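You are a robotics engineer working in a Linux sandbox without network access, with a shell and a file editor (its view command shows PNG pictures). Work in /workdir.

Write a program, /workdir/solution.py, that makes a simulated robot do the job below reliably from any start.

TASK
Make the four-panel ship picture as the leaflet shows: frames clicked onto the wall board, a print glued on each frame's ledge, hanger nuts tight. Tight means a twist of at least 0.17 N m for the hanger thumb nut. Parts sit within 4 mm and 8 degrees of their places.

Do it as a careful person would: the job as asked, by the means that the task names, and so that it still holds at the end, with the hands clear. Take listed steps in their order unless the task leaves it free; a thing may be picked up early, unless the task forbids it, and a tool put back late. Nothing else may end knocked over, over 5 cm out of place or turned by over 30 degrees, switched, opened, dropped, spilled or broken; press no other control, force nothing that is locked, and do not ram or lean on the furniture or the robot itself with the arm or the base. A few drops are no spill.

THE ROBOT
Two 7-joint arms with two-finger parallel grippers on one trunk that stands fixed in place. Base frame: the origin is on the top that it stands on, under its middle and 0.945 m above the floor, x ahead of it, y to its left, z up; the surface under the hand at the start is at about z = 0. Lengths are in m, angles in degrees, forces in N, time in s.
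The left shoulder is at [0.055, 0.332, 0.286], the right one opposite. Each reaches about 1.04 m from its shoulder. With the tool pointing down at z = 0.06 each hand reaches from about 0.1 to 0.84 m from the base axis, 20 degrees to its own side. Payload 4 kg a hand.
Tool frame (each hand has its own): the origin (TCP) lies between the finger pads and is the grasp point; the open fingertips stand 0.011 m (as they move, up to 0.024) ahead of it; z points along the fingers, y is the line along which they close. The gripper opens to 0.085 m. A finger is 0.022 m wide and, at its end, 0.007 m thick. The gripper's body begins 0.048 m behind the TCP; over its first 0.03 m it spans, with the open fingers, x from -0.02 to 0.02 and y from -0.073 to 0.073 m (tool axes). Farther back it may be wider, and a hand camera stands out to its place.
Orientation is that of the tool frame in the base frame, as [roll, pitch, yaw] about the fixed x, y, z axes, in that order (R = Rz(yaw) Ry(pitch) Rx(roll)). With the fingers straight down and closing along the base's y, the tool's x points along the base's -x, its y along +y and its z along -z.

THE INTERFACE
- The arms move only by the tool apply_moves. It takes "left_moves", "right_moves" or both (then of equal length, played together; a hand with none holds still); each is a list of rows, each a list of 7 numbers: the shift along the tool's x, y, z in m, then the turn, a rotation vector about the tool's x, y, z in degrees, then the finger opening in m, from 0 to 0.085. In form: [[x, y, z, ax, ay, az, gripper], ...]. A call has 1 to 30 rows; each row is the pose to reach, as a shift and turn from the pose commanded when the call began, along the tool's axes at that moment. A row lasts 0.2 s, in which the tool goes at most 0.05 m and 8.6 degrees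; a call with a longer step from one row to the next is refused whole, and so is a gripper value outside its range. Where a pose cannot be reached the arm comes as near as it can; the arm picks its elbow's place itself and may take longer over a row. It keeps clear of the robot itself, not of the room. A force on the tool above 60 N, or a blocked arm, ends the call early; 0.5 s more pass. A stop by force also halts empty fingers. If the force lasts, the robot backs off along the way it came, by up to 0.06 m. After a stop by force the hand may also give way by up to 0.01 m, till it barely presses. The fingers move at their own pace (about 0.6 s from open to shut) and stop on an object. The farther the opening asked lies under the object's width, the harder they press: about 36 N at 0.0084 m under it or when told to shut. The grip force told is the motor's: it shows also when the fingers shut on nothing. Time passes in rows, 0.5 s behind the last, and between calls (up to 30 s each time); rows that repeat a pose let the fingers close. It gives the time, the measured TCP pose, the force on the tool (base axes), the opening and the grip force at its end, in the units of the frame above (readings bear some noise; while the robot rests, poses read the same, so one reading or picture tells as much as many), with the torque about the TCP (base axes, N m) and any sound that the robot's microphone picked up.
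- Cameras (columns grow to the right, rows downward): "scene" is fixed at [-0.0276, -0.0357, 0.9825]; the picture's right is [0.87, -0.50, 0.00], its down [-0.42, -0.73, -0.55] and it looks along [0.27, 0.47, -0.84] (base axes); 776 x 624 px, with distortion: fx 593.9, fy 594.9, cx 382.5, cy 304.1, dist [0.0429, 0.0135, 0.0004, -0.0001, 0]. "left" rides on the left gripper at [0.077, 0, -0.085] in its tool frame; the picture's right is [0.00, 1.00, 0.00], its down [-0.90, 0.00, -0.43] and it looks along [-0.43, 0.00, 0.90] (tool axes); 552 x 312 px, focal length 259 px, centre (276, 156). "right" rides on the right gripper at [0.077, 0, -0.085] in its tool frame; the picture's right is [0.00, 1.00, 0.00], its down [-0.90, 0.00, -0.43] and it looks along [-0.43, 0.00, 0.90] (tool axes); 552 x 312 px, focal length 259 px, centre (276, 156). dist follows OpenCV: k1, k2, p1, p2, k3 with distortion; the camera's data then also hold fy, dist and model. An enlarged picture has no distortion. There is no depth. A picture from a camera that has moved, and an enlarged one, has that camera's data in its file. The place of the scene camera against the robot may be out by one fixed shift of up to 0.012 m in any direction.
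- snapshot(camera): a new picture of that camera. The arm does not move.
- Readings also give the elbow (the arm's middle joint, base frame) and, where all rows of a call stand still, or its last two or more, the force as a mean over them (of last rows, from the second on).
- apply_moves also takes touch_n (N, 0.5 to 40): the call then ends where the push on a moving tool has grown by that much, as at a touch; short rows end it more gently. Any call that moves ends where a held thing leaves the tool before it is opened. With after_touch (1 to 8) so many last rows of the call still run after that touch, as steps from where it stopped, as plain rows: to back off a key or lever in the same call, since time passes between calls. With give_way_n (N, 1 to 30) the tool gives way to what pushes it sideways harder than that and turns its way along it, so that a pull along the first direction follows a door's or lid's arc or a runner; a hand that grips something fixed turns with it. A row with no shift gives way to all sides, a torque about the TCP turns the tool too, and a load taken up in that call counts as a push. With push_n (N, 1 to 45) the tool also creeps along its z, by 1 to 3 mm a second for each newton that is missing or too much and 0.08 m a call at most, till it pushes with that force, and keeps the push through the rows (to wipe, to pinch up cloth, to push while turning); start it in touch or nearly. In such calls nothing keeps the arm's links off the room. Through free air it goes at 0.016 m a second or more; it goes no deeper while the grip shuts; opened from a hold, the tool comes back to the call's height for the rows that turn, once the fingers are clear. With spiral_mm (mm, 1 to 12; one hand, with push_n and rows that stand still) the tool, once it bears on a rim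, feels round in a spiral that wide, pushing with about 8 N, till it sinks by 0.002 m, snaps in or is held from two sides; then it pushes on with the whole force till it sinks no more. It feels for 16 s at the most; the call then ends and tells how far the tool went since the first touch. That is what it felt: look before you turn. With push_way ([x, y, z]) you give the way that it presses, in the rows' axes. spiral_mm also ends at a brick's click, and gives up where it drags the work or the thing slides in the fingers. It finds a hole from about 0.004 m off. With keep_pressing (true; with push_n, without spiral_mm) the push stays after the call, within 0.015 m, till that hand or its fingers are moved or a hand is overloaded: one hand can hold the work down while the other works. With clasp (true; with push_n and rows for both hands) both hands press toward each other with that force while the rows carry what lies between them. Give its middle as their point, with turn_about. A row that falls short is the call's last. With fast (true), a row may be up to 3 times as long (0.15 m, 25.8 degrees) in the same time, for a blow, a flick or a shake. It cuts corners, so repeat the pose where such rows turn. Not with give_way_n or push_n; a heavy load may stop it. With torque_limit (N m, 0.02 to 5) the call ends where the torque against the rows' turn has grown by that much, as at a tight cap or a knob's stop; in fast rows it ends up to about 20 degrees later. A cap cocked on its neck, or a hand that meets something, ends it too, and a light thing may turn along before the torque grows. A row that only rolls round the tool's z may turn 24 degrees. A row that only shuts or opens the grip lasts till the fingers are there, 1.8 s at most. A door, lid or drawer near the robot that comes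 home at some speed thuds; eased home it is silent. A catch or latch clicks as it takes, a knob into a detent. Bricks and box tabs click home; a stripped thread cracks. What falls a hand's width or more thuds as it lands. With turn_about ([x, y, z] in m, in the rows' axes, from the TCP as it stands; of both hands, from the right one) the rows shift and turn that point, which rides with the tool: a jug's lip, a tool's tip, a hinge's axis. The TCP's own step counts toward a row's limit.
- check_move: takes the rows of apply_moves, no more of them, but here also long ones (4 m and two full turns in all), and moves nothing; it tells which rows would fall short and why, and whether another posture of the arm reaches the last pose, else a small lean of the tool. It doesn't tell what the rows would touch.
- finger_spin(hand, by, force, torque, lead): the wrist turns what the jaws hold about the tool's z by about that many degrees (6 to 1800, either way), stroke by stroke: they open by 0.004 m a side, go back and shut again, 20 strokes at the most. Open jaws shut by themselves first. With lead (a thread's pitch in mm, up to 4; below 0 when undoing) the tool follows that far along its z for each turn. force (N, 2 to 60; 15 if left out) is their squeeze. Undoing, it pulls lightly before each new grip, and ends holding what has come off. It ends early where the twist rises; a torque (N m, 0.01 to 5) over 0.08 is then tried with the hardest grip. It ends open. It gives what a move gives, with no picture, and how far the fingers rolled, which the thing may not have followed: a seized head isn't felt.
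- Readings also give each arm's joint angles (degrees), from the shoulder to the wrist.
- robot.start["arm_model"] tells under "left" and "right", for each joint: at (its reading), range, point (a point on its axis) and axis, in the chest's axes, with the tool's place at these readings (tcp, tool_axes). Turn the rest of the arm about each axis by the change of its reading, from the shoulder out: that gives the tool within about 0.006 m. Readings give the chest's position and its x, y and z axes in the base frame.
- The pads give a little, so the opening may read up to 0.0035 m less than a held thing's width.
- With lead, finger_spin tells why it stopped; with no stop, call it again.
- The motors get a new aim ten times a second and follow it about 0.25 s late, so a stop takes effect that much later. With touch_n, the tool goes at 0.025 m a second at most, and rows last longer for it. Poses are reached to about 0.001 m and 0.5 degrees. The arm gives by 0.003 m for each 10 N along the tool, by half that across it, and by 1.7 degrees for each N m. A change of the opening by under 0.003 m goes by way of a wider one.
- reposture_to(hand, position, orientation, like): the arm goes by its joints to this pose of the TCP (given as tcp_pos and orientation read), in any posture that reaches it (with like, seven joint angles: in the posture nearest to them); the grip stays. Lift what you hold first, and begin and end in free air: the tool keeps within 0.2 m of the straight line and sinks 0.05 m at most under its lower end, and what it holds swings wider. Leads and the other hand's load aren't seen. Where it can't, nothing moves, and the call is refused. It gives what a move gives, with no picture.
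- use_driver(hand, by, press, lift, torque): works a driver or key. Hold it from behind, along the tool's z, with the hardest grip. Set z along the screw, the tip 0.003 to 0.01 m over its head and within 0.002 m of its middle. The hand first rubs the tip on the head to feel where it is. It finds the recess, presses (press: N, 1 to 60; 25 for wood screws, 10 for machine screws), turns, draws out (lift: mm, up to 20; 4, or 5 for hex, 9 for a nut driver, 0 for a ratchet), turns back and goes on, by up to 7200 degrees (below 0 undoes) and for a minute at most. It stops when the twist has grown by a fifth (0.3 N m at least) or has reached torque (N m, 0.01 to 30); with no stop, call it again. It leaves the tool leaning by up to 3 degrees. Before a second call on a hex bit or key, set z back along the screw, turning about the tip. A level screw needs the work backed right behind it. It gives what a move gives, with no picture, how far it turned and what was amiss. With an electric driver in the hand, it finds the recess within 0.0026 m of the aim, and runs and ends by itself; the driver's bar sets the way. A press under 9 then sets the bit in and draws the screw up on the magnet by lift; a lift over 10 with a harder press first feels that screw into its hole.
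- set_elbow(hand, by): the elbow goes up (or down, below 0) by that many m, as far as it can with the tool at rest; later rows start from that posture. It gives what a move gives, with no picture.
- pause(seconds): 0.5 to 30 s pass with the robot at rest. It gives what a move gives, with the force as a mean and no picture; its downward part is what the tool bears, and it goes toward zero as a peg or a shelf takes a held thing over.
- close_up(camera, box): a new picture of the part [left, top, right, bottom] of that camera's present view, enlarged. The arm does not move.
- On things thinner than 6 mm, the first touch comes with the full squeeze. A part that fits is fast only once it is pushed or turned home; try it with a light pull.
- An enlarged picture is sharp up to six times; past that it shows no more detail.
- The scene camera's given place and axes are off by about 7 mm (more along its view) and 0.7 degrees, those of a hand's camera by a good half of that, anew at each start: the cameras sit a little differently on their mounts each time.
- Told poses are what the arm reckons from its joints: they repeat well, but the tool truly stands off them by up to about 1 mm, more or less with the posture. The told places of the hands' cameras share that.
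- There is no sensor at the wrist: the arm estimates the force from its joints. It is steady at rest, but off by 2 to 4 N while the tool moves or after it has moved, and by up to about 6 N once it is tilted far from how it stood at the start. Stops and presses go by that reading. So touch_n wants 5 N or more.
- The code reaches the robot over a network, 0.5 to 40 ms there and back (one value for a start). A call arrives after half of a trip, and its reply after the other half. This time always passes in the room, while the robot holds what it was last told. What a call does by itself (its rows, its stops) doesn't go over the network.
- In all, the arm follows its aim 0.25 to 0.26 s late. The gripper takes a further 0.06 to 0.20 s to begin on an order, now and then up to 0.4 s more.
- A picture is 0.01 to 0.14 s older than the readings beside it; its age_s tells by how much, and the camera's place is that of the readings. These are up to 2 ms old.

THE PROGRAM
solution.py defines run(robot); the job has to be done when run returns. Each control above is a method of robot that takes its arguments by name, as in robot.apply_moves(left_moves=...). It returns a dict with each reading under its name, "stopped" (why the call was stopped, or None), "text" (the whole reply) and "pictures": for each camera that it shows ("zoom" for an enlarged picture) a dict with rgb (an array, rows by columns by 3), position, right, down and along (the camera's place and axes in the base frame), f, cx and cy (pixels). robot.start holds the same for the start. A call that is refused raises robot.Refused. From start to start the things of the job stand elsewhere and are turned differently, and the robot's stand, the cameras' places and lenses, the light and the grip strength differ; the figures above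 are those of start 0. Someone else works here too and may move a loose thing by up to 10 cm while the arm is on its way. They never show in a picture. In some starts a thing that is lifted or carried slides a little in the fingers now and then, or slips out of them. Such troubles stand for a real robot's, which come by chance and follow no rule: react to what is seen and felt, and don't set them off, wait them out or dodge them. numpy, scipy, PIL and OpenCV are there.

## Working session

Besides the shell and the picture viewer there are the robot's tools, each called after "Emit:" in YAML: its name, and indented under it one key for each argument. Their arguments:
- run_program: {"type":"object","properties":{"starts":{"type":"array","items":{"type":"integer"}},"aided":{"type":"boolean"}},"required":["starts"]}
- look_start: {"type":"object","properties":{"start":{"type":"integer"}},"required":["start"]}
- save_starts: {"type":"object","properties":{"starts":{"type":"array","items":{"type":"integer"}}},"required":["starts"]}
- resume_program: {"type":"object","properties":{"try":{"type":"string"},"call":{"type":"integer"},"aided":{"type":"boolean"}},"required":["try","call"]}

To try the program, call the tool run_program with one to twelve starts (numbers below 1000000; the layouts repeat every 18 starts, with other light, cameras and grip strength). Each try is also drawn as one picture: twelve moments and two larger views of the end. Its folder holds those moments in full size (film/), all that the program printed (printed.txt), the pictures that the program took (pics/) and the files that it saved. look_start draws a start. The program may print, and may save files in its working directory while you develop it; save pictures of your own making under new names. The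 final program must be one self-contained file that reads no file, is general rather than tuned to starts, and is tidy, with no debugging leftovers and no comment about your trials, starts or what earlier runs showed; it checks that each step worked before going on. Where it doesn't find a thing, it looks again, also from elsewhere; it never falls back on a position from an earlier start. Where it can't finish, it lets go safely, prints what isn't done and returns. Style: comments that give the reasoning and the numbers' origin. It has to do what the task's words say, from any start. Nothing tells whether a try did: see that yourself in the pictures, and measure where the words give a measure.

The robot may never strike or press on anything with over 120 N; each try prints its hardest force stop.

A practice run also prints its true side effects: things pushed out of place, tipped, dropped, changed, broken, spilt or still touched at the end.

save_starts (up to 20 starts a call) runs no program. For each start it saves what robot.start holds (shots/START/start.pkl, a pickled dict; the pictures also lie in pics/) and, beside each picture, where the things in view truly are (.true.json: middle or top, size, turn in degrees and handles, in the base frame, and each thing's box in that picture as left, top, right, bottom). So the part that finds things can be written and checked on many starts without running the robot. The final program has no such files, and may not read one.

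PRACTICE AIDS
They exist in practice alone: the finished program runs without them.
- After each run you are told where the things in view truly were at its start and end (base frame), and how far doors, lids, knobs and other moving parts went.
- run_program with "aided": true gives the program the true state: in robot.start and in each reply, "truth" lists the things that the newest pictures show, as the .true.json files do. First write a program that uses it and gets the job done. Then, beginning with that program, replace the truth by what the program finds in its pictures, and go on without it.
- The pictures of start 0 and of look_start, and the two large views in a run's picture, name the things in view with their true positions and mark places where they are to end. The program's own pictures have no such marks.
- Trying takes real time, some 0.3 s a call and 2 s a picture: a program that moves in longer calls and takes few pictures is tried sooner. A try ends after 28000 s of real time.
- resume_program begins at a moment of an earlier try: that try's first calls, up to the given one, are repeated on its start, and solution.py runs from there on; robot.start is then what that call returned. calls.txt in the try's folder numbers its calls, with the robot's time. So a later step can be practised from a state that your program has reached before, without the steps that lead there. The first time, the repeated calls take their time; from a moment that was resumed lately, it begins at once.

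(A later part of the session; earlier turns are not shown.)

```bash
cd /workdir; cat src/70_job.py
```

```text
# ---------------------------------------------------------------- the job

TRIES = 8  # for each step
# How a part goes on the board: its y there, the height of its middle and its choice of turns; the height of what
# then lies under the fingers; from how far above the part is pushed home, and how hard; after how many offers the
# hand feels round for the place; how far off the part may look in the end.
Seat = namedtuple("Seat", "y height turns floor clear force patience slack")
SEATS = {
    # The clips give way at about 10 N.
    FRAME: Seat(SLOT_Y, 0.025, (0, 180), 0.014, 0.012, 18, 0, 0),
    # The fingers come down on the frame's rim; from there the print sinks to the ledge.
    PRINT: Seat(SLOT_Y, 0.0338, (0,), 0.036, 0.008, 6, np.inf, 0.008),
    # The middle hole, 4 mm off the hanger's middle, goes over the stud, the small one over the pin.
    # Dragged over the stud's tip, the thin plate may roll in the fingers.
    HANGER: Seat(STUD_Y + 0.004, 0.016, (0,), 0.014, 0.022, 6, 5, 0.0045),
    # The nut slides over the stud's tip till it meets the thread, 6 mm above the hanger.
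    NUT: Seat(STUD_Y, 0.031, range(0, 360, 30), 0.018, 0.012, 6, 0, 0.0045),
}
# Where a part does not go home, it is offered again this far off: its chamfers catch within 1.5 mm.
NUDGES = 0.0014 * np.array([[0, 0], [0, 1], [0, -1], [1, 0], [-1, 0], [0, 0]])
# The bottle is taken by its side, and glue comes out with the nozzle down; a second hand takes it by the foot.
FOOT_GRIP = Grip(0.038, 0.06, 0.0325, shift(z=-0.0505) @ turn("z", (90, -90)), np.zeros(2), True)
SIDE_GRIP = GRIPS[BOTTLE][0]._replace(poses=SIDE[None])
NOZZLE = 0.113  # ahead of the TCP in the foot grip
DABS = list(itertools.product((-0.0265, 0.0265), (-0.045, 0, 0.045)))  # on a frame's long ledges
OPEN_TIME = 265  # s: the glue skins over in just under five minutes, and then holds nothing
LAYING_TIME = 50  # s: to fetch a print and let it go over its frame
NUT_TURNS = 6  # the thread's pitch is 1 mm


def on_board(x, y, height):
    """Pose in the board's frame; height counts from the bench."""
    return shift(x, y, height - BOARD.size[2] / 2)


def framed(slots):
    """The board with frames on it: they hide much of it, but their edges serve as well."""
    frames = [(rectangle(0.073, 0.148, x, SLOT_Y), 0.0345, 0.014) for x in slots]
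    rims = [(rectangle(0.061, 0.136, x, SLOT_Y)[::-1], 0.036, None) for x in slots]
    return Kind(BOARD.name, BOARD.size, 360, wooden, BOARD.loops + frames, rims, faintest=0.025, blur=0.01)


class Job(Mover):
    def __init__(self, robot):
        super().__init__(robot)
        self.scene = robot.start["pictures"]["scene"]
        self.board = None
        self.coats = {x: [] for x in SLOTS}  # the times when each frame was given glue
        self.parts = {}  # (kind, x on the board): the part fitted there

    def steps(self):
        """(what, how, ...) in the leaflet's order."""
        steps = [("look the bench over", self.survey)]
        steps += [("click on frame %d" % (i + 1), self.mount, FRAME, x) for i, x in enumerate(SLOTS)]
        for name, x in zip(PRINTS, SLOTS):
            steps += [("glue on the " + name, self.mount, PRINT, x, name), ("press the " + name, self.press_print, x)]
        steps += [("put on hanger %d" % (i + 1), self.mount, HANGER, x) for i, x in enumerate(STUDS)]
        for i, x in enumerate(STUDS):
            steps += [("put on nut %d" % (i + 1), self.mount, NUT, x), ("tighten nut %d" % (i + 1), self.tighten, x)]
        return steps + [("leave the glue in its place", self.standing_bottle)]

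    def attempt(self, what, how, *args):
        crowded = False
        for tried in range(TRIES):
            try:
                if tried:
                    self.recover()
                if crowded:
                    self.move_bottle_away()
                how(*args)
                return True
            except Exception as trouble:  # also a refused call, or a fit that finds nothing to work on
                print("%s: %s" % (what, trouble))
                crowded = isinstance(trouble, OutOfReach) and not crowded
        return False

    def recover(self):
        """Empties both hands and takes them up from the work."""
        for arm in self.arms:
            arm.line(rest=3)
            if arm.held is not None and arm.opening < arm.order + 0.002:  # the fingers have shut on nothing
                thing, arm.held = arm.held, None
                thing.pose, thing.doubtful = arm.pose @ thing.pose, True
                thing.pose = flat(*thing.pose[:2, 3], thing.size[2] / 2, yaw_of(thing.pose))
                self.room.things.append(thing)
            if arm.held is None and arm.squeeze > 3:
                arm.grip(min(arm.opening + 0.01, OPEN))
            if arm.held is None and arm.pose[2, 3] < 0.09:
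                arm.back_off()
        for arm in self.arms:
            if arm.held is not None and arm.held.kind is BOTTLE:
                self.stand_bottle(arm)
            elif arm.held is not None:
                self.put_aside(arm)

    def survey(self):
        self.scout.survey(self.scene)
        self.board = next(thing for thing in self.room.things if thing.kind is BOARD)

    # ------------------------------------------------------------ putting parts on the board

    def see_board(self):
        """Measures the board anew, with an empty hand: each click and each turn shifts it a little."""
        board = self.board
        arm, _ = self.scout.look(board.pose[:3, 3], 0.36)
        view = arm.picture(board.kind, board.pose)
        over = self.room.over(board, board.pose)
        _, pose, share, _ = best_of(view.locate(board, board.pose, reach, SLIDING, over) for reach in (0.003, 0.008))
        if share > CLEAR and board not in self.scout.lost:
            board.pose = pose
        elif not self.scout.seek(board):
            raise Trouble("the wall board is not to be seen")
        for part, place in self.fitted.items():
            part.pose = board.pose @ place

    def board_from(self, arm):
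        """The board's pose as it shows from close by, which shares the arm's error.

        The hand's load hides much, so what is known of the board's place counts a good deal.
        """
        board = self.board
        _, pose, share, _ = arm.picture().locate(board, board.pose, 0.001, SLIDING / 10, self.room.over(board, board.pose))
        return pose if share > CLEAR else board.pose

    def board_by_mark(self, arm, kind, x):
        """The board's pose going by the very thing that a part is to go on, at x along it.

        That thing has its own play. The hand is still empty, and stands where it will bring the part: there
        camera and arm err alike for both.
        """
        stud = Thing(STUD, self.board.pose @ on_board(x, STUD_Y, BOARD.size[2] + STUD.size[2] / 2))
        mark = {FRAME: self.board, PRINT: self.parts.get((FRAME, x)), HANGER: stud, NUT: self.parts.get((HANGER, x))}[kind]
        # A frame's many edges only tell its right fit from a shifted one if the camera's error is allowed for.
        freedom, over = RESTING if kind is PRINT else SLIDING, self.room.over(mark, mark.pose)
        view = arm.picture(mark.kind, mark.pose)
        _, pose, share, _ = view.locate(mark, mark.pose, 0.005 if kind is FRAME else 0.008, freedom, over)
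        pose = flat(*pose[:2, 3], mark.pose[2, 3], yaw_of(pose)) if share > 0.45 else mark.pose
        return pose @ inverse(mark.pose) @ self.board.pose

    def see_load(self, arm):
        """Measures how the held part sits. Its height and lean are only believed if it has clearly slid."""
        arm.check_load()
        part = arm.held
        view = arm.picture(part.kind, arm.pose @ part.pose)
        view.load, guess = [], view.tool @ part.pose
        pads = part.pose[[0, 2, 1], :3]  # it slides in the plane of the pads
        near = view.locate(part, guess, 0.003, plane=pads)
        far = view.locate(part, guess, min(0.015, part.kind.radius / 3), plane=pads)
        far = view.locate(part, far.pose, 0.003, plane=pads)
        matches, pose, share, _ = near if near.merit > 0.88 * far.merit else far
        if share < SURE:
            raise Trouble("the %s does not show in the fingers" % part.name)
        change = inverse(guess) @ pose
        lean, sunk = rotvec_of(change) @ pads[2], change[2, 3]
        lean *= abs(np.radians(lean)) * part.kind.radius > 0.0025
        sunk *= abs(sunk) * part.kind.radius > 0.1 * 0.00125  # 0.1 from the camera, its outline then seems 1.25 mm off
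        pose = guess @ nudge(np.r_[change[:2, 3], sunk, lean * pads[2]])
        part.pose = inverse(view.tool) @ adjust(matches, pose, SLIDING)

    def offer(self, part, places):
        """Brings a part to one of its places on the board and pushes it down there; gives the arm."""
        seat = SEATS[part.kind]
        plan = self.make_ready(part, self.board.pose @ places)
        costs, joints = self.landings(plan.arm, part, plan.grip, plan.pose, self.board.pose @ places)
        arm, place, hover = plan.arm, places[costs.argmin()], joints[costs.argmin()]
        arm.other.park()
        arm.grip(plan.grip.wide)
        arm.travel(hover)
        board = self.board_by_mark(arm, part.kind, place[0, 3])
        self.pick(part, plan).travel(hover)

        def home():
            """A frame is heard to click. Any other part that is caught stands 4 mm high or more."""
            arm.check_load()
            return "snap" in arm.text if part.kind is FRAME else arm.pose[2, 3] - tool[2, 3] < 0.0028

        for offers, nudge_by in enumerate(NUDGES):
            self.see_load(arm)
            tool = shift(*nudge_by) @ board @ place @ inverse(part.pose)
            tool[2, 3] += max(seat.floor - fingertips(tool, arm.hold.width)[:, 2].min(), 0)
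            arm.creep(shift(z=seat.clear) @ tool)
            arm.check_load()
            arm.true_up(shift(z=seat.clear) @ tool)
            arm.creep(shift(z=-seat.clear - 0.006) @ arm.aim, seat.force, GENTLE)
            if not home() and part.kind is not PRINT:  # straight at first: what has caught would drag the board round
                arm.press(seat.force + 2, rest=5)
            if not home() and offers >= seat.patience:
                arm.press(seat.force + 2, rest=5, spiral_mm=3)
            if home():
                return arm
            arm.line(LIFT @ tool)
        raise Trouble("the %s does not go home" % part.name)

    def sits(self, part, place):
        """Whether the part was seen in that place. It may be lower, as a nut is once it has been turned."""
        miss = inverse(self.board.pose @ place) @ part.pose
        return (norm([*miss[:2, 3], max(miss[2, 3], 0)]) < SEATS[part.kind].slack and tilt_of(miss) < 10
                and (part.kind is NUT or abs(yaw_of(miss)) < 8))

    def count_in(self, part, place):
        self.fitted[part], self.parts[part.kind, place[0, 3]] = place, part
        part.pose = self.board.pose @ place
        if part.kind is FRAME:
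            part.kind = MOUNTED_FRAME
            self.board.kind = framed([x for kind, x in self.parts if kind is FRAME])

    def mount(self, kind, x, name=None):
        """Puts a part on the board, at x along it, and looks whether it stays there when it is let go."""
        if (kind, x) in self.parts:
            return
        places = on_board(x, SEATS[kind].y, SEATS[kind].height) @ turn("z", SEATS[kind].turns)
        if kind is PRINT:
            self.standing_bottle(np.inf)
        self.see_board()
        part = self.choose(kind, self.board.pose @ places[0], name)
        if part.kind is PRINT_BACK or kind is NUT and tilt_of(part.pose) > 55:
            self.tip_over(part)
            raise Trouble("the %s had to be turned over" % part.name)
        if not self.sits(part, places[0]):
            if kind is PRINT and self.glue_age(x) > OPEN_TIME - LAYING_TIME:
                self.make_ready(part, self.board.pose @ places)
                self.glue(SLOTS[SLOTS >= x][:2])  # two at a time, as in the leaflet: glue for four would dry
            arm = self.offer(part, places)
            if kind is PRINT and self.glue_age(x) > OPEN_TIME:
                raise Trouble("the glue has dried")
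            self.release(arm, arm.hold.width + 0.005)  # between two frames there is no room for more
            if kind is FRAME:  # its click has told that it sits
                self.count_in(part, places[0])
                arm.back_off()
                return
            arm.back_off()
            part.pose = self.board.pose @ places[0]
            if not (self.scout.inspect(part) and self.sits(part, places[0])):
                part.doubtful = True
                raise Trouble("the %s does not sit in its place" % part.name)
        self.count_in(part, places[0])

    def tip_over(self, part):
        """Stands a part that lies wrongly aslant on its end, so that it falls the right way.

        That rights a print that lay on its face, and a nut that was on edge. An upturned nut first gets on edge.
        """
        kind, side, turns = (NUT, np.eye(4), range(0, 360, 30)) if part.kind is NUT else (PRINT, DOWN, (0, 180))
        lean, falls_to = (65, 0) if kind is PRINT else (25, 0) if tilt_of(part.pose) < 135 else (100, 90)
        spots, end = np.concatenate(self.spots(part, part.pose)[:6]), shift(0, *-part.size[1:] / 2)
        places, turns = (spots[:, None] @ turn("z", turns)).reshape(-1, 1, 4, 4), turn("z", turns)
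        leaning, fallen = ((places @ end @ turn("x", angle) @ inverse(end) @ turns).reshape(-1, 4, 4)
                           for angle in (lean, falls_to))
        plan = self.plan(part, part.pose, leaning @ side, False)
        if kind is PRINT and not np.isfinite(plan.cost):  # no grip serves as it lies: it first goes to a free spot
            self.put_aside(self.pick(part, self.plan(part, part.pose, spots, False)))
            return
        chosen = self.set_down(self.pick(part, plan), leaning @ side)
        part.kind, part.pose, part.doubtful = kind, fallen[chosen], True

    def feel(self, part, opening, y=0.0):
        """Sets the fingertips on a part's top, at y along it. Gives the arm, and by how much the top is too high."""
        grip = pinch(part.kind, (opening,) * 3, part.size[2], range(0, 360, 30), (y,), 48)
        tools, plans = part.pose @ grip.poses, []
        for arm in self.arms:
            costs, joints = arm.postures(np.stack([LIFT @ tools, tools], 1), opening,
                                         skip=[self.board, *self.fitted, arm.other])
            costs += grip.costs + arm.other.cost_of_parking
            plans.append(Plan(costs.min(), arm, grip, tools[costs.argmin()], joints[costs.argmin()]))
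        cost, arm, _, tool, joints = min(plans, key=lambda plan: plan.cost)
        if not np.isfinite(cost):
            raise OutOfReach("the %s is out of reach" % part.name)
        arm.other.park()
        arm.travel(joints)
        arm.line(shift(z=0.012) @ tool, opening)
        arm.creep(shift(z=-0.006) @ tool, 6, GENTLE)
        return arm, arm.pose[2, 3] - tool[2, 3]

    def height(self, part, opening, y=0.0):
        arm, high = self.feel(part, opening, y)
        arm.lift()
        return high

    def press_print(self, x):
        """Presses both ends of a print onto its glue. An end that is caught on the rim feels 3 to 5 mm high."""
        part, ends = self.parts[PRINT, x], np.array([-0.038, 0.038])
        for tried in range(4):
            highs = [self.height(part, 0.036, y) for y in ends]
            if max(highs) < 0.002:
                break
            move = self.misfit(part, self.parts[FRAME, x])
            if tried < 3:
                self.ease_in(part, move, np.sign(ends[np.argmax(highs)]))
            elif max(highs) > 0.0035 or gap(move @ part.pose, part.pose) > 0.003:  # else it is within the task's 4 mm
                raise Trouble("the %s lies %.1f mm high" % (part.name, 1000 * max(highs)))
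        for y in ends[::-1]:
            arm, _ = self.feel(part, 0.036, y)
            arm.press(10, rest=5)
            arm.lift()

    def misfit(self, part, frame):
        """The level move that takes a print to the middle of its frame; sight has that to 2 mm."""
        self.see_board()
        seat = part.pose
        arm, _ = self.scout.look(seat[:3, 3], 0.2)
        view = arm.picture(frame.kind, frame.pose)
        lies = view.locate(part, seat, 0.005).pose
        middle = view.locate(frame, frame.pose, 0.003, SLIDING, [Thing(PRINT, lies @ shift(z=0.002))]).pose
        yaw = yaw_of(seat) + wrap(yaw_of(middle) - yaw_of(seat), 180)
        return flat(*middle[:2, 3], 0, yaw) @ inverse(flat(*lies[:2, 3], 0, yaw_of(lies)))

    def ease_in(self, part, move, end):
        """Draws a print by its raised end to the middle of its frame, then to and fro till it drops in.

        It has 1.5 mm of room all round, and the arm swallows about 2 mm of each stroke.
        """
        arm, _ = self.feel(part, 0.036, end * 0.055)
        arm.press(8, rest=3)
        centred = move @ arm.aim
        for along in (-end * part.pose[:3, 1], part.pose[:3, 0]):
            for stroke in (0.004, -0.004, 0):
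                arm.press(8, shift(0, 0, arm.aim[2, 3] - centred[2, 3]) @ shift(*stroke * along) @ centred)
        arm.lift()

    def turning_plan(self, nut):
        """How the nut is best turned, in strokes as long as wrist and room allow; and their length."""
        grip, plans = NUT_GRIP, []
        for arm, stroke in itertools.product(self.arms, (150, 120, 90, 60)):
            tools = nut.pose @ turn("z", np.arange(0, -stroke - 1, -15)) @ grip.poses[:, None]
            costs, joints = arm.postures(np.concatenate([LIFT @ tools[:, :1], tools], 1), grip.wide,
                                         skip=[self.board, *self.fitted, arm.other])
            costs += grip.costs + arm.other.cost_of_parking + 2000 / stroke
            plans.append((Plan(costs.min(), arm, grip, grip.poses[costs.argmin()], joints[costs.argmin()]), stroke))
        return min(plans, key=lambda plan: plan[0].cost)

    def tighten(self, x):
        """Runs the nut down, then turns on with the hardest grip till the pads slip on it.

        The arm's reading of the twist errs by more than the 0.17 N m that is asked for, but slipping can be
        felt: the nut's corners then force the fingers open by up to 1.8 mm. That takes 0.3 N m or more.
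        """
        self.mount(NUT, x)
        self.see_board()
        nut = self.parts[NUT, x]
        seat = nut.pose
        if not (self.scout.inspect(nut) and self.sits(nut, self.fitted[nut])):
            nut.doubtful = True
            del self.parts[NUT, x], self.fitted[nut]
            raise Trouble("the nut is not on its stud")
        nut.pose = flat(*nut.pose[:2, 3], 0.018 + NUT.size[2] / 2, yaw_of(seat))  # where it ends, on the hanger
        (cost, arm, grip, pose, joints), stroke = self.turning_plan(nut)
        if not np.isfinite(cost):
            raise OutOfReach("no hand can turn the nut")
        arm.other.park()
        arm.grip(grip.wide)
        arm.travel(joints)
        if arm.creep(nut.pose @ pose) > 0.002:
            raise Trouble("the fingers met something by the nut")

        def sweep(angles):
            """Clockwise about the stud, and down with its pitch. Gives the fingers' opening at the end."""
            if arm.through([nut.pose @ flat(0, 0, -angle / 360000, -angle) @ pose for angle in angles]):
                raise Trouble("the hand was stopped by the nut")
            return arm.opening

        angles, slipped = np.linspace(0, stroke, stroke // 8 + 2), False
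        for turned in np.arange(0, NUT_TURNS + 3, stroke / 360):
            nearly_down = turned + stroke / 360 > NUT_TURNS - 0.3
            arm.grip(grip.shut if nearly_down else grip.width - 0.006)
            if not arm.holds(grip):
                raise Trouble("the nut is not between the fingers")
            least = arm.opening
            for steps in angles[1:, None] if nearly_down else [angles[1:]]:
                least = min(least, sweep(steps))
                slipped = nearly_down and arm.opening > least + 0.0007  # two steps of the reading
                if slipped:
                    break
            arm.grip(grip.wide)
            if slipped:
                break
            sweep(angles[-2::-1])
        else:
            raise Trouble("the nut does not get tight")
        arm.lift()
        high = self.height(nut, 0.01)
        if high > 0.002:
            raise Trouble("the nut is stuck %.1f mm over the hanger" % (1000 * high))

    # ------------------------------------------------------------ gluing

    def hand_over(self, giver, grip):
        """The other hand takes the bottle in that grip, in free air between the arms; the nozzle points sideways."""
        bottle, taker, far = giver.held, giver.other, shift(z=-0.13)
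        outward = np.sign((taker if grip is SIDE_GRIP else giver).chain.foot[1])
        meetings = np.array([shift(x, y, z) @ turn("z", outward * bearing) @ turn("y", dip) @ turn("z", roll)
                             for x, y, z, bearing, dip, roll in itertools.product(
                                 (0.3, 0.38), (-0.05, 0.05), (0.25, 0.35), (60, 90, 120), (90, 115), (140, 180, 220))])
        tools = meetings @ inverse(bottle.pose)
        costs, giving = giver.postures(np.stack([tools, tools @ far], 1), grip.wide, skip=[taker])
        plans = []
        for pose in grip.poses:
            tools = meetings @ pose
            more, taking = taker.postures(np.stack([tools @ far, tools], 1), grip.wide, skip=[giver])
            best = (costs + more).argmin()
            plans.append((costs[best] + more[best], pose, giving[best], taking[best]))
        cost, pose, giving, taking = min(plans, key=lambda plan: plan[0])
        if not np.isfinite(cost):
            raise Trouble("the hands find no place to meet")
        giver.travel(giving)
        taker.grip(grip.wide)
        taker.travel(taking)
        taker.line(giver.pose @ bottle.pose @ pose @ shift(z=-0.05))
        if taker.creep(giver.pose @ bottle.pose @ pose, 8) < 0.003:
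            taker.grip(grip.shut)
        if not taker.holds(grip):
            taker.grip(grip.wide)
            taker.line(taker.aim @ far)
            taker.park()
            raise Trouble("the %s hand did not get the bottle" % taker.side)
        if taker.squeeze < 18:  # grips differ in strength; in a weak one each slanting touch turns the bottle
            taker.grip(max(taker.opening - (taker.opening - grip.shut) * 22 / taker.squeeze, 0))
        taker.held, taker.hold, bottle.pose, giver.held = bottle, grip, inverse(pose), None
        giver.grip(giver.hold.wide)
        giver.line(giver.aim @ far)
        giver.park()

    def glue_age(self, x):
        return max(arm.time for arm in self.arms) - max(self.coats[x], default=-np.inf)

    def dab_spots(self, x):
        """In the board's frame. A new coat goes between the dabs of a dried one."""
        aside = (0, 0.014, -0.014)[len(self.coats[x]) % 3]
        return [on_board(x + u, SLOT_Y + v + aside, 0.031) for u, v in DABS]

    def nozzle_plan(self, arm, x):
        """How the arm best holds the nozzle to a frame's ledges: pose is that of the tool at the frame's middle.

        The fingers centre the bottle along the line that they close along, so that should cross the ledge.
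        """
        choices = list(itertools.product(range(0, 360, 45), (0, 15, -15, 30, -30)))
        poses = np.array([turn("z", b) @ turn("y", tilt) @ shift(z=NOZZLE) @ DOWN for b, tilt in choices])
        points = [on_board(x, SLOT_Y, 0.09), *self.dab_spots(x)]
        costs, joints = arm.postures(self.board.pose @ points @ poses[:, None], FOOT_GRIP.width, skip=[arm.other])
        costs += [10 * abs(np.cos(np.radians(b))) + 2 * TILT_COST * tilt ** 2 for b, tilt in choices]
        return Plan(costs.min(), arm, FOOT_GRIP, poses[costs.argmin()], joints[costs.argmin()])

    def glue(self, slots):
        """Dabs the ledges of those frames, and stands the bottle back."""
        bottle = self.standing_bottle()
        plans = [self.plan(bottle, bottle.pose, [bottle.pose], arms=[arm.other]) for arm in self.arms]
        costs = [plan.cost + sum(self.nozzle_plan(arm, x).cost for x in slots) for arm, plan in zip(self.arms, plans)]
        if not np.isfinite(min(costs)):
            raise Trouble("the glue cannot be brought to the frames")
        arm, plan = self.arms[np.argmin(costs)], plans[np.argmin(costs)]
        bottle.pose = bottle.pose @ plan.pose @ inverse(SIDE)  # it is round: count its turn from the grip
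        self.hand_over(self.pick(bottle, plan._replace(pose=SIDE)), FOOT_GRIP)
        for x in slots:
            self.dab(arm, x)
        self.stand_bottle(arm)
        self.standing_bottle()
        self.see_board()

    def dab(self, arm, x):
        """The nozzle leaves a dab wherever it touches; each touch also tells how far it stands out."""
        plan = self.nozzle_plan(arm, x)
        arm.travel(plan.joints)
        board, begun = self.board_from(arm), arm.time
        tools = [board @ spot @ plan.pose for spot in self.dab_spots(x)]
        tools.sort(key=lambda tool: -tool[:3, 3] @ tool[:3, 0])  # toward the camera's side first
        out, clear = 0.0, 0.02
        for tool in tools:
            arm.line(tool @ shift(z=-clear - out))
            if not arm.creep(tool @ shift(z=0.009 - out), 5, GENTLE):  # no farther: the board lies 17 mm lower
                raise Trouble("the nozzle missed the ledge")
            out, clear = max((inverse(arm.pose) @ tool)[2, 3], -0.007), 0.012
            arm.line(tool @ shift(z=-clear - out))
        arm.line(LIFT @ (tools[-1] + tools[-2]) / 2)
        frame = board @ on_board(x, SLOT_Y, 0.025)
        if arm.picture(FRAME, frame).dabs(frame) < 2:  # the bottle hides the others
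            raise Trouble("no glue shows on the ledge")
        self.coats[x].append(begun)

    def bottle_places(self, bottle):
        """Where it belongs, in all its turns. Until it is first taken up, that is where it is."""
        home = self.origins.get(BOTTLE, bottle.pose)
        return flat(*home[:2, 3], BOTTLE.size[2] / 2, yaw_of(home)) @ SPINS

    def stand_bottle(self, arm):
        if arm.hold is FOOT_GRIP:
            self.hand_over(arm, SIDE_GRIP)
            arm = arm.other
        bottle, places = arm.held, self.bottle_places(arm.held)
        as_it_was = np.isfinite(self.landings(arm, bottle, arm.hold, inverse(bottle.pose), places[:1])[0][0])
        self.set_down(arm, places[:1] if as_it_was else places)
        bottle.doubtful = True

    def standing_bottle(self, within=0.03):
        """The bottle. If it has fallen over or is not so near to its place, it is first stood up there."""
        for _ in range(3):
            bottle = self.choose(BOTTLE, self.board.pose)
            places = self.bottle_places(bottle)
            if tilt_of(bottle.pose) < 15 and gap(bottle.pose, places[0]) < within:
                return bottle
            plan = self.plan(bottle, bottle.pose, places, False)
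            if np.isfinite(plan.cost):
                self.stand_bottle(self.pick(bottle, plan))
                continue
            # No grip serves for that as it lies: it is first laid where a print would have room.
            places = np.concatenate(self.spots(Thing(PRINT, bottle.pose), places[0])[:3]) @ shift(z=0.0165)
            places = np.concatenate([places @ turn("x", side) @ spin for side in (90, -90) for spin in SPINS])
            self.set_down(self.pick(bottle, self.plan(bottle, bottle.pose, places, False)), places)
            bottle.doubtful = True
        raise Trouble("the bottle does not stay in its place")

    def move_bottle_away(self):
        """The bottle alone is tall enough to bar a hand's way. It can wait where it is farthest from the work."""
        bottle = self.choose(BOTTLE, self.board.pose)
        work = [thing for thing in self.room.things if thing.kind in SEATS or thing is self.board]
        places = [bottle.pose] + [spot[0] for spot in self.spots(bottle, bottle.pose)]
        places = [place for place in places if np.isfinite(self.plan(bottle, bottle.pose, place @ SPINS).cost)]
        place = max(places, default=bottle.pose, key=lambda place: min(0.15, *(to_box(place[:3, 3], t.pose, t.size) for t in work)))
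        if place is not bottle.pose:
            self.set_down(self.pick(bottle, self.plan(bottle, bottle.pose, place @ SPINS)), place @ SPINS)
            bottle.doubtful = True

    def clear_hands(self):
        self.recover()
        for arm in self.arms:
            arm.park()


def run(robot):
    job = Job(robot)
    steps = job.steps()
    while steps and job.attempt(*steps[0]):
        steps.pop(0)
    job.attempt("clear the hands", job.clear_hands)
    print("Not done: " + "; ".join(step[0] for step in steps) if steps else "The ship picture is finished.")
```

```bash
cd /workdir; cat src/60_move.py src/30_arm.py
```

```text
# ---------------------------------------------------------------- taking things and putting them down

# width is the thing's, wide the opening before, shut the one asked for: the pads press with 4 N for each
# mm of the difference. poses are the tool's choices in the thing's frame. Only a final grip can mount it.
Grip = namedtuple("Grip", "width wide shut poses costs final")
Plan = namedtuple("Plan", "cost arm grip pose joints", defaults=(np.inf, None, None, None, None))
TILT_COST = 0.02  # for each degree squared; a plain move across the bench costs about 10
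REGRIP_COST = 25


def pinch(kind, widths, tips, bearings, spots, most_tilt, final=True, cost=0):
    """Grips from above, with the fingertips that high over the thing's underside.

    Close to the arm's foot and far from it the hand has to tilt about the line that it closes along.
    Then the lower corners of its 22 mm wide fingertips take that height, and move toward the spot.
    """
    poses, costs = [], []
    for bearing, spot, tilt in itertools.product(bearings, spots, range(-most_tilt, most_tilt + 1, 12)):
        lean = np.sin(np.radians(tilt))
        poses.append(shift(0, spot, tips - kind.size[2] / 2) @ turn("z", bearing)
                     @ shift(-0.016 * lean, 0, 0.011 * abs(lean)) @ turn("y", tilt) @ shift(z=tip_ahead(widths[0])) @ DOWN)
        costs.append(cost + TILT_COST * tilt ** 2 + 200 * abs(spot) * final)
    return Grip(*widths, np.array(poses), np.array(costs), final)


def round_about(widths, ways, short, cost):
    """Grips on a round thing that has fallen over, from all round its axis, stopping that far short of it.

    A way is the hand's angle to that axis, and its roll.
    """
    poses = np.concatenate([SPINS @ turn("y", angle) @ flat(0, 0, short, roll) @ DOWN for angle, roll in ways])
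    return Grip(*widths, poses, np.full(len(poses), cost), False)


def from_below(grip):
    """The same grips for a thing that lies upside down."""
    return grip._replace(poses=DOWN @ grip.poses, final=False)


ACROSS, ALONG = (90, 270), (0, 180)
SIDE = shift(z=-0.0025) @ turn("y", 60) @ DOWN  # the bottle's body, with the wrist well over the bench
SPINS = turn("z", range(0, 360, 15))
NUT_GRIP = pinch(NUT, (0.024, 0.038, 0.0), 0.003, range(15, 360, 30), (0,), 48)
GRIPS = {
    # Frames take the hardest grip, which clicks them home; a far one is first drawn near by an end wall.
    FRAME: [pinch(FRAME, (0.073, 0.082, 0.0), 0.011, ACROSS, (0, 0.02, -0.02), 36),
            pinch(FRAME, (0.014, 0.04, 0.0), 0.004, ALONG, (0.067, -0.067), 24, False)],
    # Prints and hangers are thin: the fingertips go nearly to their undersides, or past them on the print rest.
    PRINT: [pinch(PRINT, (0.058, 0.07, 0.054), -0.007, ACROSS, (0, 0.025, -0.025), 24),
            pinch(PRINT, (0.058, 0.07, 0.054), 0.0004, ACROSS, (0, 0.025, -0.025), 36, cost=15)],
    HANGER: [pinch(HANGER, (0.022, 0.036, 0.0), 0.0004, ACROSS, (0, 0.01, -0.01), 48),
             pinch(HANGER, (0.052, 0.066, 0.046), 0.0004, ALONG, (0,), 48, False)],
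    NUT: [NUT_GRIP, from_below(NUT_GRIP),
          round_about((0.024, 0.038, 0.0), itertools.product((50, 70, 90, 110, 130), (0, 180)), 0.018, 50)],  # on edge
    # Where the bottle lies, the fingers cannot reach as far round it, and the camera may have to face its foot.
    # Where it has rolled against something, they just reach past its widest part.
    BOTTLE: [Grip(0.038, 0.07, 0.0325, SPINS @ SIDE, np.zeros(len(SPINS)), True),
             round_about((0.038, 0.06, 0.0325), ((60, 0), (45, 0), (75, 0), (75, 180)), 0.01, 15),
             round_about((0.038, 0.045, 0.0325), itertools.product((75, 90, 105), (0, 180)), 0.016, 60)],
    PRINT_BACK: [pinch(PRINT, (0.058, 0.07, 0.054), 0.0004, ACROSS, (0.045, -0.045), 48)],
}


class Mover:
    """Takes things up, carries them and puts them down, with whichever arm does it best."""

    def __init__(self, robot):
        self.room = Room()
        self.arms = [Arm(robot, side, self.room) for side in ("left", "right")]
        self.scout = Scout(self.room)
        self.fitted = {}  # the parts that are on the board, and their poses in its frame
        self.origins = {}  # for each kind, where a thing of it was first taken up

    def choose(self, kind, near, name=None):
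        """The loose thing of that kind and name that lies nearest to a pose."""
        def loose(things, name=None):
            return [t for t in things if t.kind.name == kind.name and t not in self.fitted and name in (None, t.name)]

        lost = loose(self.scout.lost, name)
        for thing in loose(self.room.things):
            if thing.doubtful:
                self.scout.seek(thing)
        for thing in lost + [Thing(kind, shift(*near[:2, 3], kind.size[2] / 2))]:
            if not loose(self.room.things, name):
                self.scout.seek(thing)
        if not loose(self.room.things, name):
            for thing in loose(self.room.things):  # it may go by a wrong name: all are looked at afresh
                thing.doubtful, thing.marks, thing.motifs = True, [], Counter()
            raise Trouble("the %s is not to be found" % (name or kind.name))
        return min(loose(self.room.things, name), key=lambda t: gap(t.pose, near))

    def landings(self, arm, thing, grip, pose, targets):
        """Costs, and joints over each target, for a thing that is held with the tool at that pose in its frame."""
        tools = np.asarray(targets) @ pose
        skip = self.room.under(thing, targets[0]) + list(self.fitted) + [arm.other]
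        return arm.postures(np.stack([LIFT @ tools, tools, tools @ BACK], 1), grip.wide, skip=skip)

    def plan(self, thing, pose, targets, final=True, arms=None):
        """The cheapest way to take the thing from that pose to one of the targets."""
        options, best = [], Plan()
        for arm, grip in itertools.product(arms or self.arms, GRIPS[thing.kind]):
            if grip.final or not final:
                tools, under = pose @ grip.poses, self.room.under(thing, pose)
                costs, joints = arm.postures(np.stack([tools @ BACK, tools, LIFT @ tools], 1), grip.wide,
                                             skip=under + [arm.other])
                costs += grip.costs + arm.other.cost_of_parking
                tips = fingertips(tools, grip.wide, grip.width)
                room = [tips[..., 2]] + [to_box(tips, t.pose, t.size) for t in under if t is not thing]
                costs[np.min(room, (0, 2)) < -0.0015] = np.inf
                for snag in thing.snags:
                    costs += 40 * ramp(norm(tips[:, :, None] - snag).min(2).mean(1), 0.02, 0)
                options += [Plan(cost, arm, grip, *rest) for cost, *rest in zip(costs, grip.poses, joints)]
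        for option in sorted(options, key=lambda option: option.cost):
            if option.cost >= best.cost:
                break
            cost = option.cost + self.landings(option.arm, thing, option.grip, option.pose, targets)[0].min()
            best = option._replace(cost=cost) if cost < best.cost else best
        return best

    def spots(self, thing, *near):
        """Free places on the bench, each with the poses that the thing can have there; nearest first.

        They lie among the job's things, since nothing is known of the bench beyond them.
        """
        others = [t for t in self.room.things if t is not thing]
        hull = cv2.convexHull(np.float32([pose[:2, 3] for pose in self.scout.extent]))
        corners = np.pad(thing.kind.loops[0][0], [(0, 0), (0, 1)])
        outline = np.vstack([corners + part * (np.roll(corners, 1, 0) - corners) for part in np.arange(0, 1, 0.2)])
        turns = turn("z", range(0, max(thing.kind.period, 30), 30))
        places = [shift(x, self.scout.middle + y, thing.size[2] / 2)
                  for x in np.arange(0, 0.6, 0.02) for y in np.arange(-0.6, 0.6, 0.02)]
        spots = []
        for place in sorted(places, key=lambda place: sum(gap(place, pose) for pose in near)):
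            # A hand points straight down from 0.24 to 0.73 from its arm's foot.
            reach = min(gap(place, shift(*arm.chain.foot)) for arm in self.arms)
            if (0.26 < reach < 0.68 and cv2.pointPolygonTest(hull, tuple(place[:2, 3]), False) > 0
                    and all(gap(place, spot[0]) > 0.08 for spot in spots) and len(spots) < 10):
                points = np.array([carry(place @ each, np.vstack([outline, outline / 2])) for each in turns])
                points[..., 2] = 0.003
                free = np.min([to_box(points, t.pose, t.size) for t in others] + [self.room.distance(points, [thing])], (0, 2))
                if free.max() > 0.025:
                    spots.append(place @ turns[free > 0.02])
        return spots

    def reach_for(self, thing, plan):
        """Brings the open fingers round the thing as planned, after two looks on the way down."""
        arm, matches = plan.arm, []
        if not np.isfinite(plan.cost):
            raise OutOfReach("the %s is out of reach" % thing.name)
        thing.doubtful = True
        arm.other.park()
        arm.grip(plan.grip.wide)
        arm.travel(plan.joints)
        for back, reach in ((BACK, 0.01), (shift(z=-0.03), 0.002))[:1 if thing.kind is BOTTLE else 2]:
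            arm.line(thing.pose @ plan.pose @ back)
            view = arm.picture(thing.kind, thing.pose)
            found, pose, share, _ = view.locate(thing, thing.pose, reach, RESTING, self.room.over(thing, thing.pose))
            if share < SURE or gap(pose, thing.pose) > 0.015:
                raise Trouble("the %s is not where it was" % thing.name)
            matches += found
            thing.pose = Scout.settle(thing, matches, adjust(matches, pose, LOOSE))
            thing.learn(view)
        if arm.creep(thing.pose @ plan.pose) > 0.002:
            thing.snags.append(fingertips(thing.pose @ plan.pose, plan.grip.wide, plan.grip.width))
            raise Trouble("the fingers met something by the %s" % thing.name)

    def pick(self, thing, plan):
        arm, grip = plan.arm, plan.grip
        self.reach_for(thing, plan)
        arm.grip(grip.shut)
        if not arm.holds(grip):
            raise Trouble("the %s is not between the fingers" % thing.name)
        self.room.things.remove(thing)
        self.origins.setdefault(thing.kind, thing.pose)
        arm.held, arm.hold, thing.pose, thing.snags = thing, grip, inverse(arm.pose) @ thing.pose, []
        thing.pose[1, 3] = inverse(plan.pose)[1, 3]  # the fingers centre it
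        arm.lift()
        return arm

    def carry_to(self, arm, targets):
        """Takes the held thing over the handiest of the targets; gives the number of that one."""
        costs, joints = self.landings(arm, arm.held, arm.hold, inverse(arm.held.pose), targets)
        if not np.isfinite(costs.min()):
            raise Trouble("the %s cannot be brought to its place in this grip" % arm.held.name)
        arm.travel(joints[costs.argmin()])
        return costs.argmin()

    def release(self, arm, opening):
        thing, arm.held = arm.held, None
        thing.pose = arm.pose @ thing.pose
        self.room.things.append(thing)
        arm.grip(opening)

    def set_down(self, arm, targets):
        """Puts the held thing down at the handiest of the targets; gives the number of that one."""
        thing, chosen = arm.held, self.carry_to(arm, targets)
        arm.creep(shift(z=-0.02) @ targets[chosen] @ inverse(thing.pose))
        self.release(arm, arm.hold.wide)
        thing.pose, thing.doubtful = targets[chosen], False
        arm.back_off()
        return chosen

    def put_aside(self, arm):
        spots = self.spots(arm.held, arm.pose, shift(*arm.chain.foot))
        if not spots:
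            raise Trouble("there is no room for the %s" % arm.held.name)
        thing = arm.held
        self.set_down(arm, np.concatenate(spots))
        thing.doubtful = True  # it may have turned in the fingers

    def make_ready(self, thing, targets):
        """The plan that brings the thing to a target. It is first moved to a free spot, if that is handier."""
        plan = self.plan(thing, thing.pose, targets)
        for spot in self.spots(thing, thing.pose, targets[0]) if plan.cost > 2 * REGRIP_COST else ():
            onward = np.array([self.plan(thing, pose, targets).cost for pose in spot])
            spot = spot[onward < min(onward.min() + 10, REGRIP_COST * 2)]
            first = self.plan(thing, thing.pose, spot, False) if len(spot) else Plan()
            if first.cost + onward.min() < plan.cost:
                self.set_down(self.pick(thing, first), spot)
                plan = self.plan(thing, thing.pose, targets)
                break
        if not np.isfinite(plan.cost):
            raise OutOfReach("the %s is out of reach" % thing.name)
        return plan


# ---------------------------------------------------------------- moving an arm

OPEN = 0.085
BACK = shift(z=-0.08)  # the tool comes to a thing, and leaves it, along its own axis
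LIFT = shift(z=0.06)  # what it holds goes straight up and down
GENTLE = 0.0015  # a row's length where a touch is meant: the stop comes 0.25 s late, and each mm adds 3 N
WORK_MARGIN = 0.009  # free distance asked of a working pose
WAY_MARGIN = 0.025  # and of the way there
CAMERA = shift(0.077, 0, -0.0844) @ turn("y", -25.5) @ turn("z", 90)  # in the tool frame
JOINT_WEIGHTS = np.array([1, 1, 1, 1, 0.6, 0.8, 0.4])  # what a degree of each joint costs


class Arm:
    def __init__(self, robot, side, room):
        self.robot, self.side, self.room = robot, side, room
        self.chain = Chain(robot.start, side)
        outward = np.sign(self.chain.foot[1])
        self.home = np.array([70 * outward, -5, 0, 100, 0, 85, 70 * outward]) * self.chain.signs
        self.mount = np.eye(4)  # where the camera truly sits, from where it is told to
        self.tint = None  # the bench's colour in that camera
        self.held = None  # the thing between the fingers; its pose is then given in the tool frame
        self.hold = None  # the Grip that it is held in
        self.bias = np.zeros(3)  # from the TCP as it is read to where the camera's told place has it
        self.read(robot.start)
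        self.aim = self.pose  # the pose last commanded: rows count from it
        self.order = OPEN  # the opening last commanded
        room.arms.append(self)

    def read(self, reply):
        rotation = Rotation.from_euler("xyz", reply[self.side + "_orientation"], degrees=True)
        self.pose = pose_of(reply[self.side + "_tcp_pos"] + self.bias, rotation.as_matrix())
        self.joints = np.array(reply[self.side + "_joint angles"], float)
        self.opening = reply[self.side + "_gripper_width"]
        self.squeeze = reply[self.side + "_grip_force"]
        self.text, self.time = reply["text"], reply["time_s"]
        return reply

    @property
    def other(self):
        return next(arm for arm in self.room.arms if arm is not self)

    @property
    def load(self):
        return NO_LOAD if self.held is None else box_balls(self.held.pose, self.held.size)

    @property
    def cost_of_parking(self):
        return 0.03 * np.abs(self.joints - self.home) @ JOINT_WEIGHTS

    def capsules(self, joints):
        places, tool = (a[0] for a in self.chain.forward(joints))
        return ((places[0] * [1, 1, 0], places[1], FOOT_RADIUS), (places[1], places[3], 0.07),
                (places[3], places[5], 0.07), (places[5], tool[:3, 3], 0.11))

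    def postures(self, poses, opening=OPEN, load=NO_LOAD, skip=()):
        """Rates m sequences of k tool poses (m, k, 4, 4) that are to be gone through in line.

        Gives each one's cost (inf if it cannot be done) and the best joints for its first pose.
        """
        poses = np.asarray(poses)
        elbows, flips = np.repeat(Chain.ELBOWS, 2), np.tile([1.0, -1.0], len(Chain.ELBOWS))
        joints = self.chain.solve(poses[:, None], elbows[:, None], flips[:, None])
        slack = self.chain.slack(joints).min(-1)
        good = slack > 4
        good &= (np.abs(np.diff(np.nan_to_num(joints), axis=2)) < 70).all((2, 3))
        free = np.zeros(good.shape)
        if good.any():
            free[good] = self.room.clearance(self, joints[good].reshape(-1, 7), hand_balls(opening, load),
                                             True, skip).reshape(good.sum(), -1).min(1)
        way = np.abs(np.nan_to_num(joints[:, :, 0]) - self.joints) @ JOINT_WEIGHTS
        cost = (0.03 * way + 0.08 * np.abs(elbows) + 0.6 * np.maximum(15 - slack, 0)
                + 500 * np.maximum(WAY_MARGIN - free, 0))
        cost[~good | (free < WORK_MARGIN)] = np.inf
        best, each = cost.argmin(1), np.arange(len(poses))
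        return cost[each, best], joints[each, best, 0]

    def detours(self, goal, spread, random):
        """Free postures round the way to the goal: every other one has the tool low, and turned as on that way."""
        part = random.random((300, 1))
        vias = self.joints + part * (goal - self.joints)
        tools, (first, last) = self.chain.forward(vias)[1], self.chain.forward([self.joints, goal])[1][:, :3, 3]
        tools[:, :3, 3] = first + part * (last - first) + random.normal(0, spread / 400, (300, 3))
        tools[:, 2, 3] = max(first[2], last[2]) + random.uniform(0, spread / 300, 300)
        low = self.chain.solve(tools, vias[:, 2], np.sign(vias[:, 5]))
        vias = np.vstack([low[::2], vias[1::2] + random.normal(0, spread, (150, 7))])
        vias = vias[self.chain.slack(vias) > 5]
        return vias[self.room.clearance(self, vias, hand_balls(self.opening, self.load)) > WAY_MARGIN]

    def route(self, goal):
        """Postures between which straight moves of the joints lead to the goal in free air."""
        balls, ends = hand_balls(self.opening, self.load), np.array([self.joints, goal])
        margins = np.minimum(self.room.clearance(self, ends, balls) - 0.003, WAY_MARGIN)
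        end_tools = self.chain.forward(ends)[1]

        def lengths(froms, tos):
            """In degrees, or inf where the way is barred. Near either end it may be as tight as that end is.

            A load is kept low and level, so that a fall does no harm: 30 mm or 15 degrees more double a length.
            """
            part = np.linspace(0, 1, 26)[:, None]
            joints = froms[..., None, :] + part * (tos - froms)[..., None, :]
            shape, joints = joints.shape[:-1], joints.reshape(-1, 7)
            eased = margins + 0.001 * np.maximum(np.abs(joints[:, None] - ends).max(2) - 8, 0)
            free = self.room.clearance(self, joints, balls) >= np.minimum(eased.min(1), WAY_MARGIN)
            weight = np.where(free, 1, np.inf)
            if self.held is not None:
                tools = self.chain.forward(joints)[1]
                lean = np.degrees(np.arccos(np.clip(tools[:, 2, :3] @ end_tools[0, 2, :3], -1, 1)))
                weight += np.maximum(tools[:, 2, 3] - end_tools[:, 2, 3].max(), 0) / 0.03 + lean / 15
            return (norm((tos - froms) * JOINT_WEIGHTS) + 5) * weight.reshape(shape).mean(-1)

        best, shortest, random = [goal], lengths(*ends), np.random.default_rng(0)
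        for spread in (12, 25, 45, 70):
            if np.isfinite(shortest) and (self.held is None or spread > 45):
                break
            vias = self.detours(goal, spread, random)
            out, home = lengths(self.joints, vias), lengths(vias, goal)
            ways = [(length, [via, goal]) for length, via in zip(out + home, vias)]
            pairs = np.add.outer(out, home) + norm((vias[:, None] - vias) * JOINT_WEIGHTS)
            i, j = np.unravel_index(np.argsort(pairs, None)[:200], pairs.shape)
            ways += [(length, [*pair, goal]) for length, *pair in zip(out[i] + lengths(vias[i], vias[j]) + home[j], vias[i], vias[j])]
            shortest, best = min([(shortest, best), *ways], key=lambda way: way[0])
        if not np.isfinite(shortest):
            raise Trouble("no free way for the %s arm" % self.side)
        return best

    def hop(self, goal):
        """One straight move of the joints, halved while it is more than reposture_to takes."""
        part = np.linspace(0, 1, 13)[:, None]
        tool = self.chain.forward(self.joints + part * (goal - self.joints))[1]
        path = tool[:, :3, 3]
        bulge = norm(path - path[0] - part * (path[-1] - path[0])).max()
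        sag = min(path[0, 2], path[-1, 2]) - path[:, 2].min()
        size = np.abs((goal - self.joints) * JOINT_WEIGHTS).max()
        if bulge < 0.12 and sag < 0.03 and size < 75:
            try:
                angles = Rotation.from_matrix(tool[-1, :3, :3]).as_euler("xyz", degrees=True)
                reply = self.read(self.robot.reposture_to(
                    hand=self.side, position=(path[-1] - self.bias).tolist(),
                    orientation=angles.tolist(), like=goal.tolist()))
            except self.robot.Refused as refusal:
                if size < 15:
                    raise Trouble("a move of the %s arm was refused: %s" % (self.side, refusal))
            else:
                self.aim = self.pose if reply["stopped"] else tool[-1]
                if reply["stopped"]:
                    raise Trouble("the %s arm was stopped: %s" % (self.side, reply["stopped"]))
                return
        self.hop((self.joints + goal) / 2)
        self.hop(goal)

    def travel(self, goal):
        """Goes to a posture; fingers and load first come straight up from between the things."""
        balls = hand_balls(self.opening, self.load)
        lowest = (carry(self.pose, balls[:, :3])[:, 2] - balls[:, 3]).min()
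        if lowest < Room.CLUTTER:
            self.line(shift(z=Room.CLUTTER + 0.02 - lowest) @ self.aim)
        if np.abs(goal - self.joints).max() > 0.3:
            for joints in self.route(goal):
                self.hop(joints)

    def rows(self, rows, **options):
        """Plays rows; gives why they were stopped, if they were."""
        reply = self.read(self.robot.apply_moves(**{self.side + "_moves": rows}, **options))
        self.order = rows[-1][6]
        if reply["stopped"] or "push_n" in options or "out of reach" in self.text:
            self.aim = self.pose
        else:
            last = Rotation.from_rotvec(rows[-1][3:6], degrees=True).as_matrix()
            self.aim = self.aim @ pose_of(rows[-1][:3], last)
        return reply["stopped"]

    def line(self, pose=None, opening=None, step=0.03, rest=0, **options):
        """Takes the tool straight to a pose. With options a stop is told, otherwise it is trouble."""
        pose = self.aim if pose is None else pose
        opening = self.order if opening is None else opening
        while True:
            move = inverse(self.aim) @ pose
            whole = np.r_[move[:3, 3], rotvec_of(move)]
            count = int(max(norm(whole[:3]) / step, norm(whole[3:]) / 8) + 1)
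            rows = [[*(whole * min((i + 1) / count, 1)).tolist(), float(opening)]
                    for i in range(count + rest)]
            stopped = self.rows(rows[:30], **options)
            if stopped and not options:
                raise Trouble("the %s arm was stopped: %s" % (self.side, stopped))
            if stopped or len(rows) <= 30 or "out of reach" in self.text:
                return stopped

    def through(self, poses, **options):
        """Plays up to 30 poses, a row each."""
        moves = inverse(self.aim) @ poses
        return self.rows([[*move[:3, 3].tolist(), *rotvec_of(move).tolist(), self.order] for move in moves], **options)

    def creep(self, pose, force=6, step=0.004):
        """Goes slowly toward a pose; gives by how much it fell short, because it touched something."""
        stopped = self.line(pose, step=step, touch_n=force)
        if stopped and "as was asked" not in stopped:
            raise Trouble("the %s arm was stopped: %s" % (self.side, stopped))
        return norm((self.pose - pose)[:3, 3]) if stopped else 0.0

    def true_up(self, pose):
        """Friction leaves the tool up to 1 mm and half a degree off its aim; aims past the pose by that."""
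        for _ in range(2):
            miss = inverse(self.pose) @ pose
            if gap(self.pose, pose) > 0.0005 or norm(rotvec_of(miss)) > 0.4:
                self.line(self.aim @ miss)

    def grip(self, opening):
        self.line(opening=opening)

    def holds(self, grip):
        """Whether the fingers have stopped on something as wide as the grip expects. The pads give 3.5 mm."""
        return max(grip.shut + 0.001, grip.width - 0.004) < self.opening < grip.width + 0.003

    def check_load(self):
        if not self.holds(self.hold):
            raise Trouble("the %s has slipped" % self.held.name)

    def lift(self):
        self.line(LIFT @ self.aim)

    def press(self, force, pose=None, **options):
        """Bears straight down with a force, on the spot or along the way to a pose."""
        self.line(pose, step=0.001, push_n=force, push_way=(-self.pose[2, :3]).tolist(), **options)

    def back_off(self):
        self.line(self.aim @ BACK)

    def park(self):
        """Folds the arm up on its own side, where it hides nothing and hinders nobody."""
        if np.abs(self.joints - self.home).max() > 10:
            self.travel(self.home)

    def picture(self, kind=None, pose=None):
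        """A view through the hand camera; enlarged, if a thing is given, to that and 10 mm round it."""
        whole = self.robot.start["pictures"][self.side]
        size = frame = np.array(whole["rgb"].shape[1::-1])
        if kind is not None:
            corners = np.array(list(itertools.product((-1, 1), repeat=3))) * (kind.size / 2 + [0.01, 0.01, 0])
            seen = carry(inverse(self.pose @ CAMERA @ self.mount) @ pose, corners)
            pixels = np.clip(frame / 2 + whole["f"] * seen[:, :2] / np.maximum(seen[:, 2:], 0.01), 0, frame)
            size = np.clip((np.ptp(pixels, axis=0) / frame).max(), 1 / 6, 1) * frame
        if size[0] > 0.9 * frame[0]:
            view = View(self.robot.snapshot(camera=self.side)["pictures"][self.side], self)
        else:
            corner = np.clip((pixels.min(0) + pixels.max(0) - size) / 2, 0, frame - size)
            box = np.rint([*corner, *(corner + size)]).astype(int).tolist()
            view = View(self.robot.close_up(camera=self.side, box=box)["pictures"]["zoom"], self)
        self.bias += 0.25 * (view.tool - self.pose)[:3, 3]
        self.pose = view.tool
        return view
```

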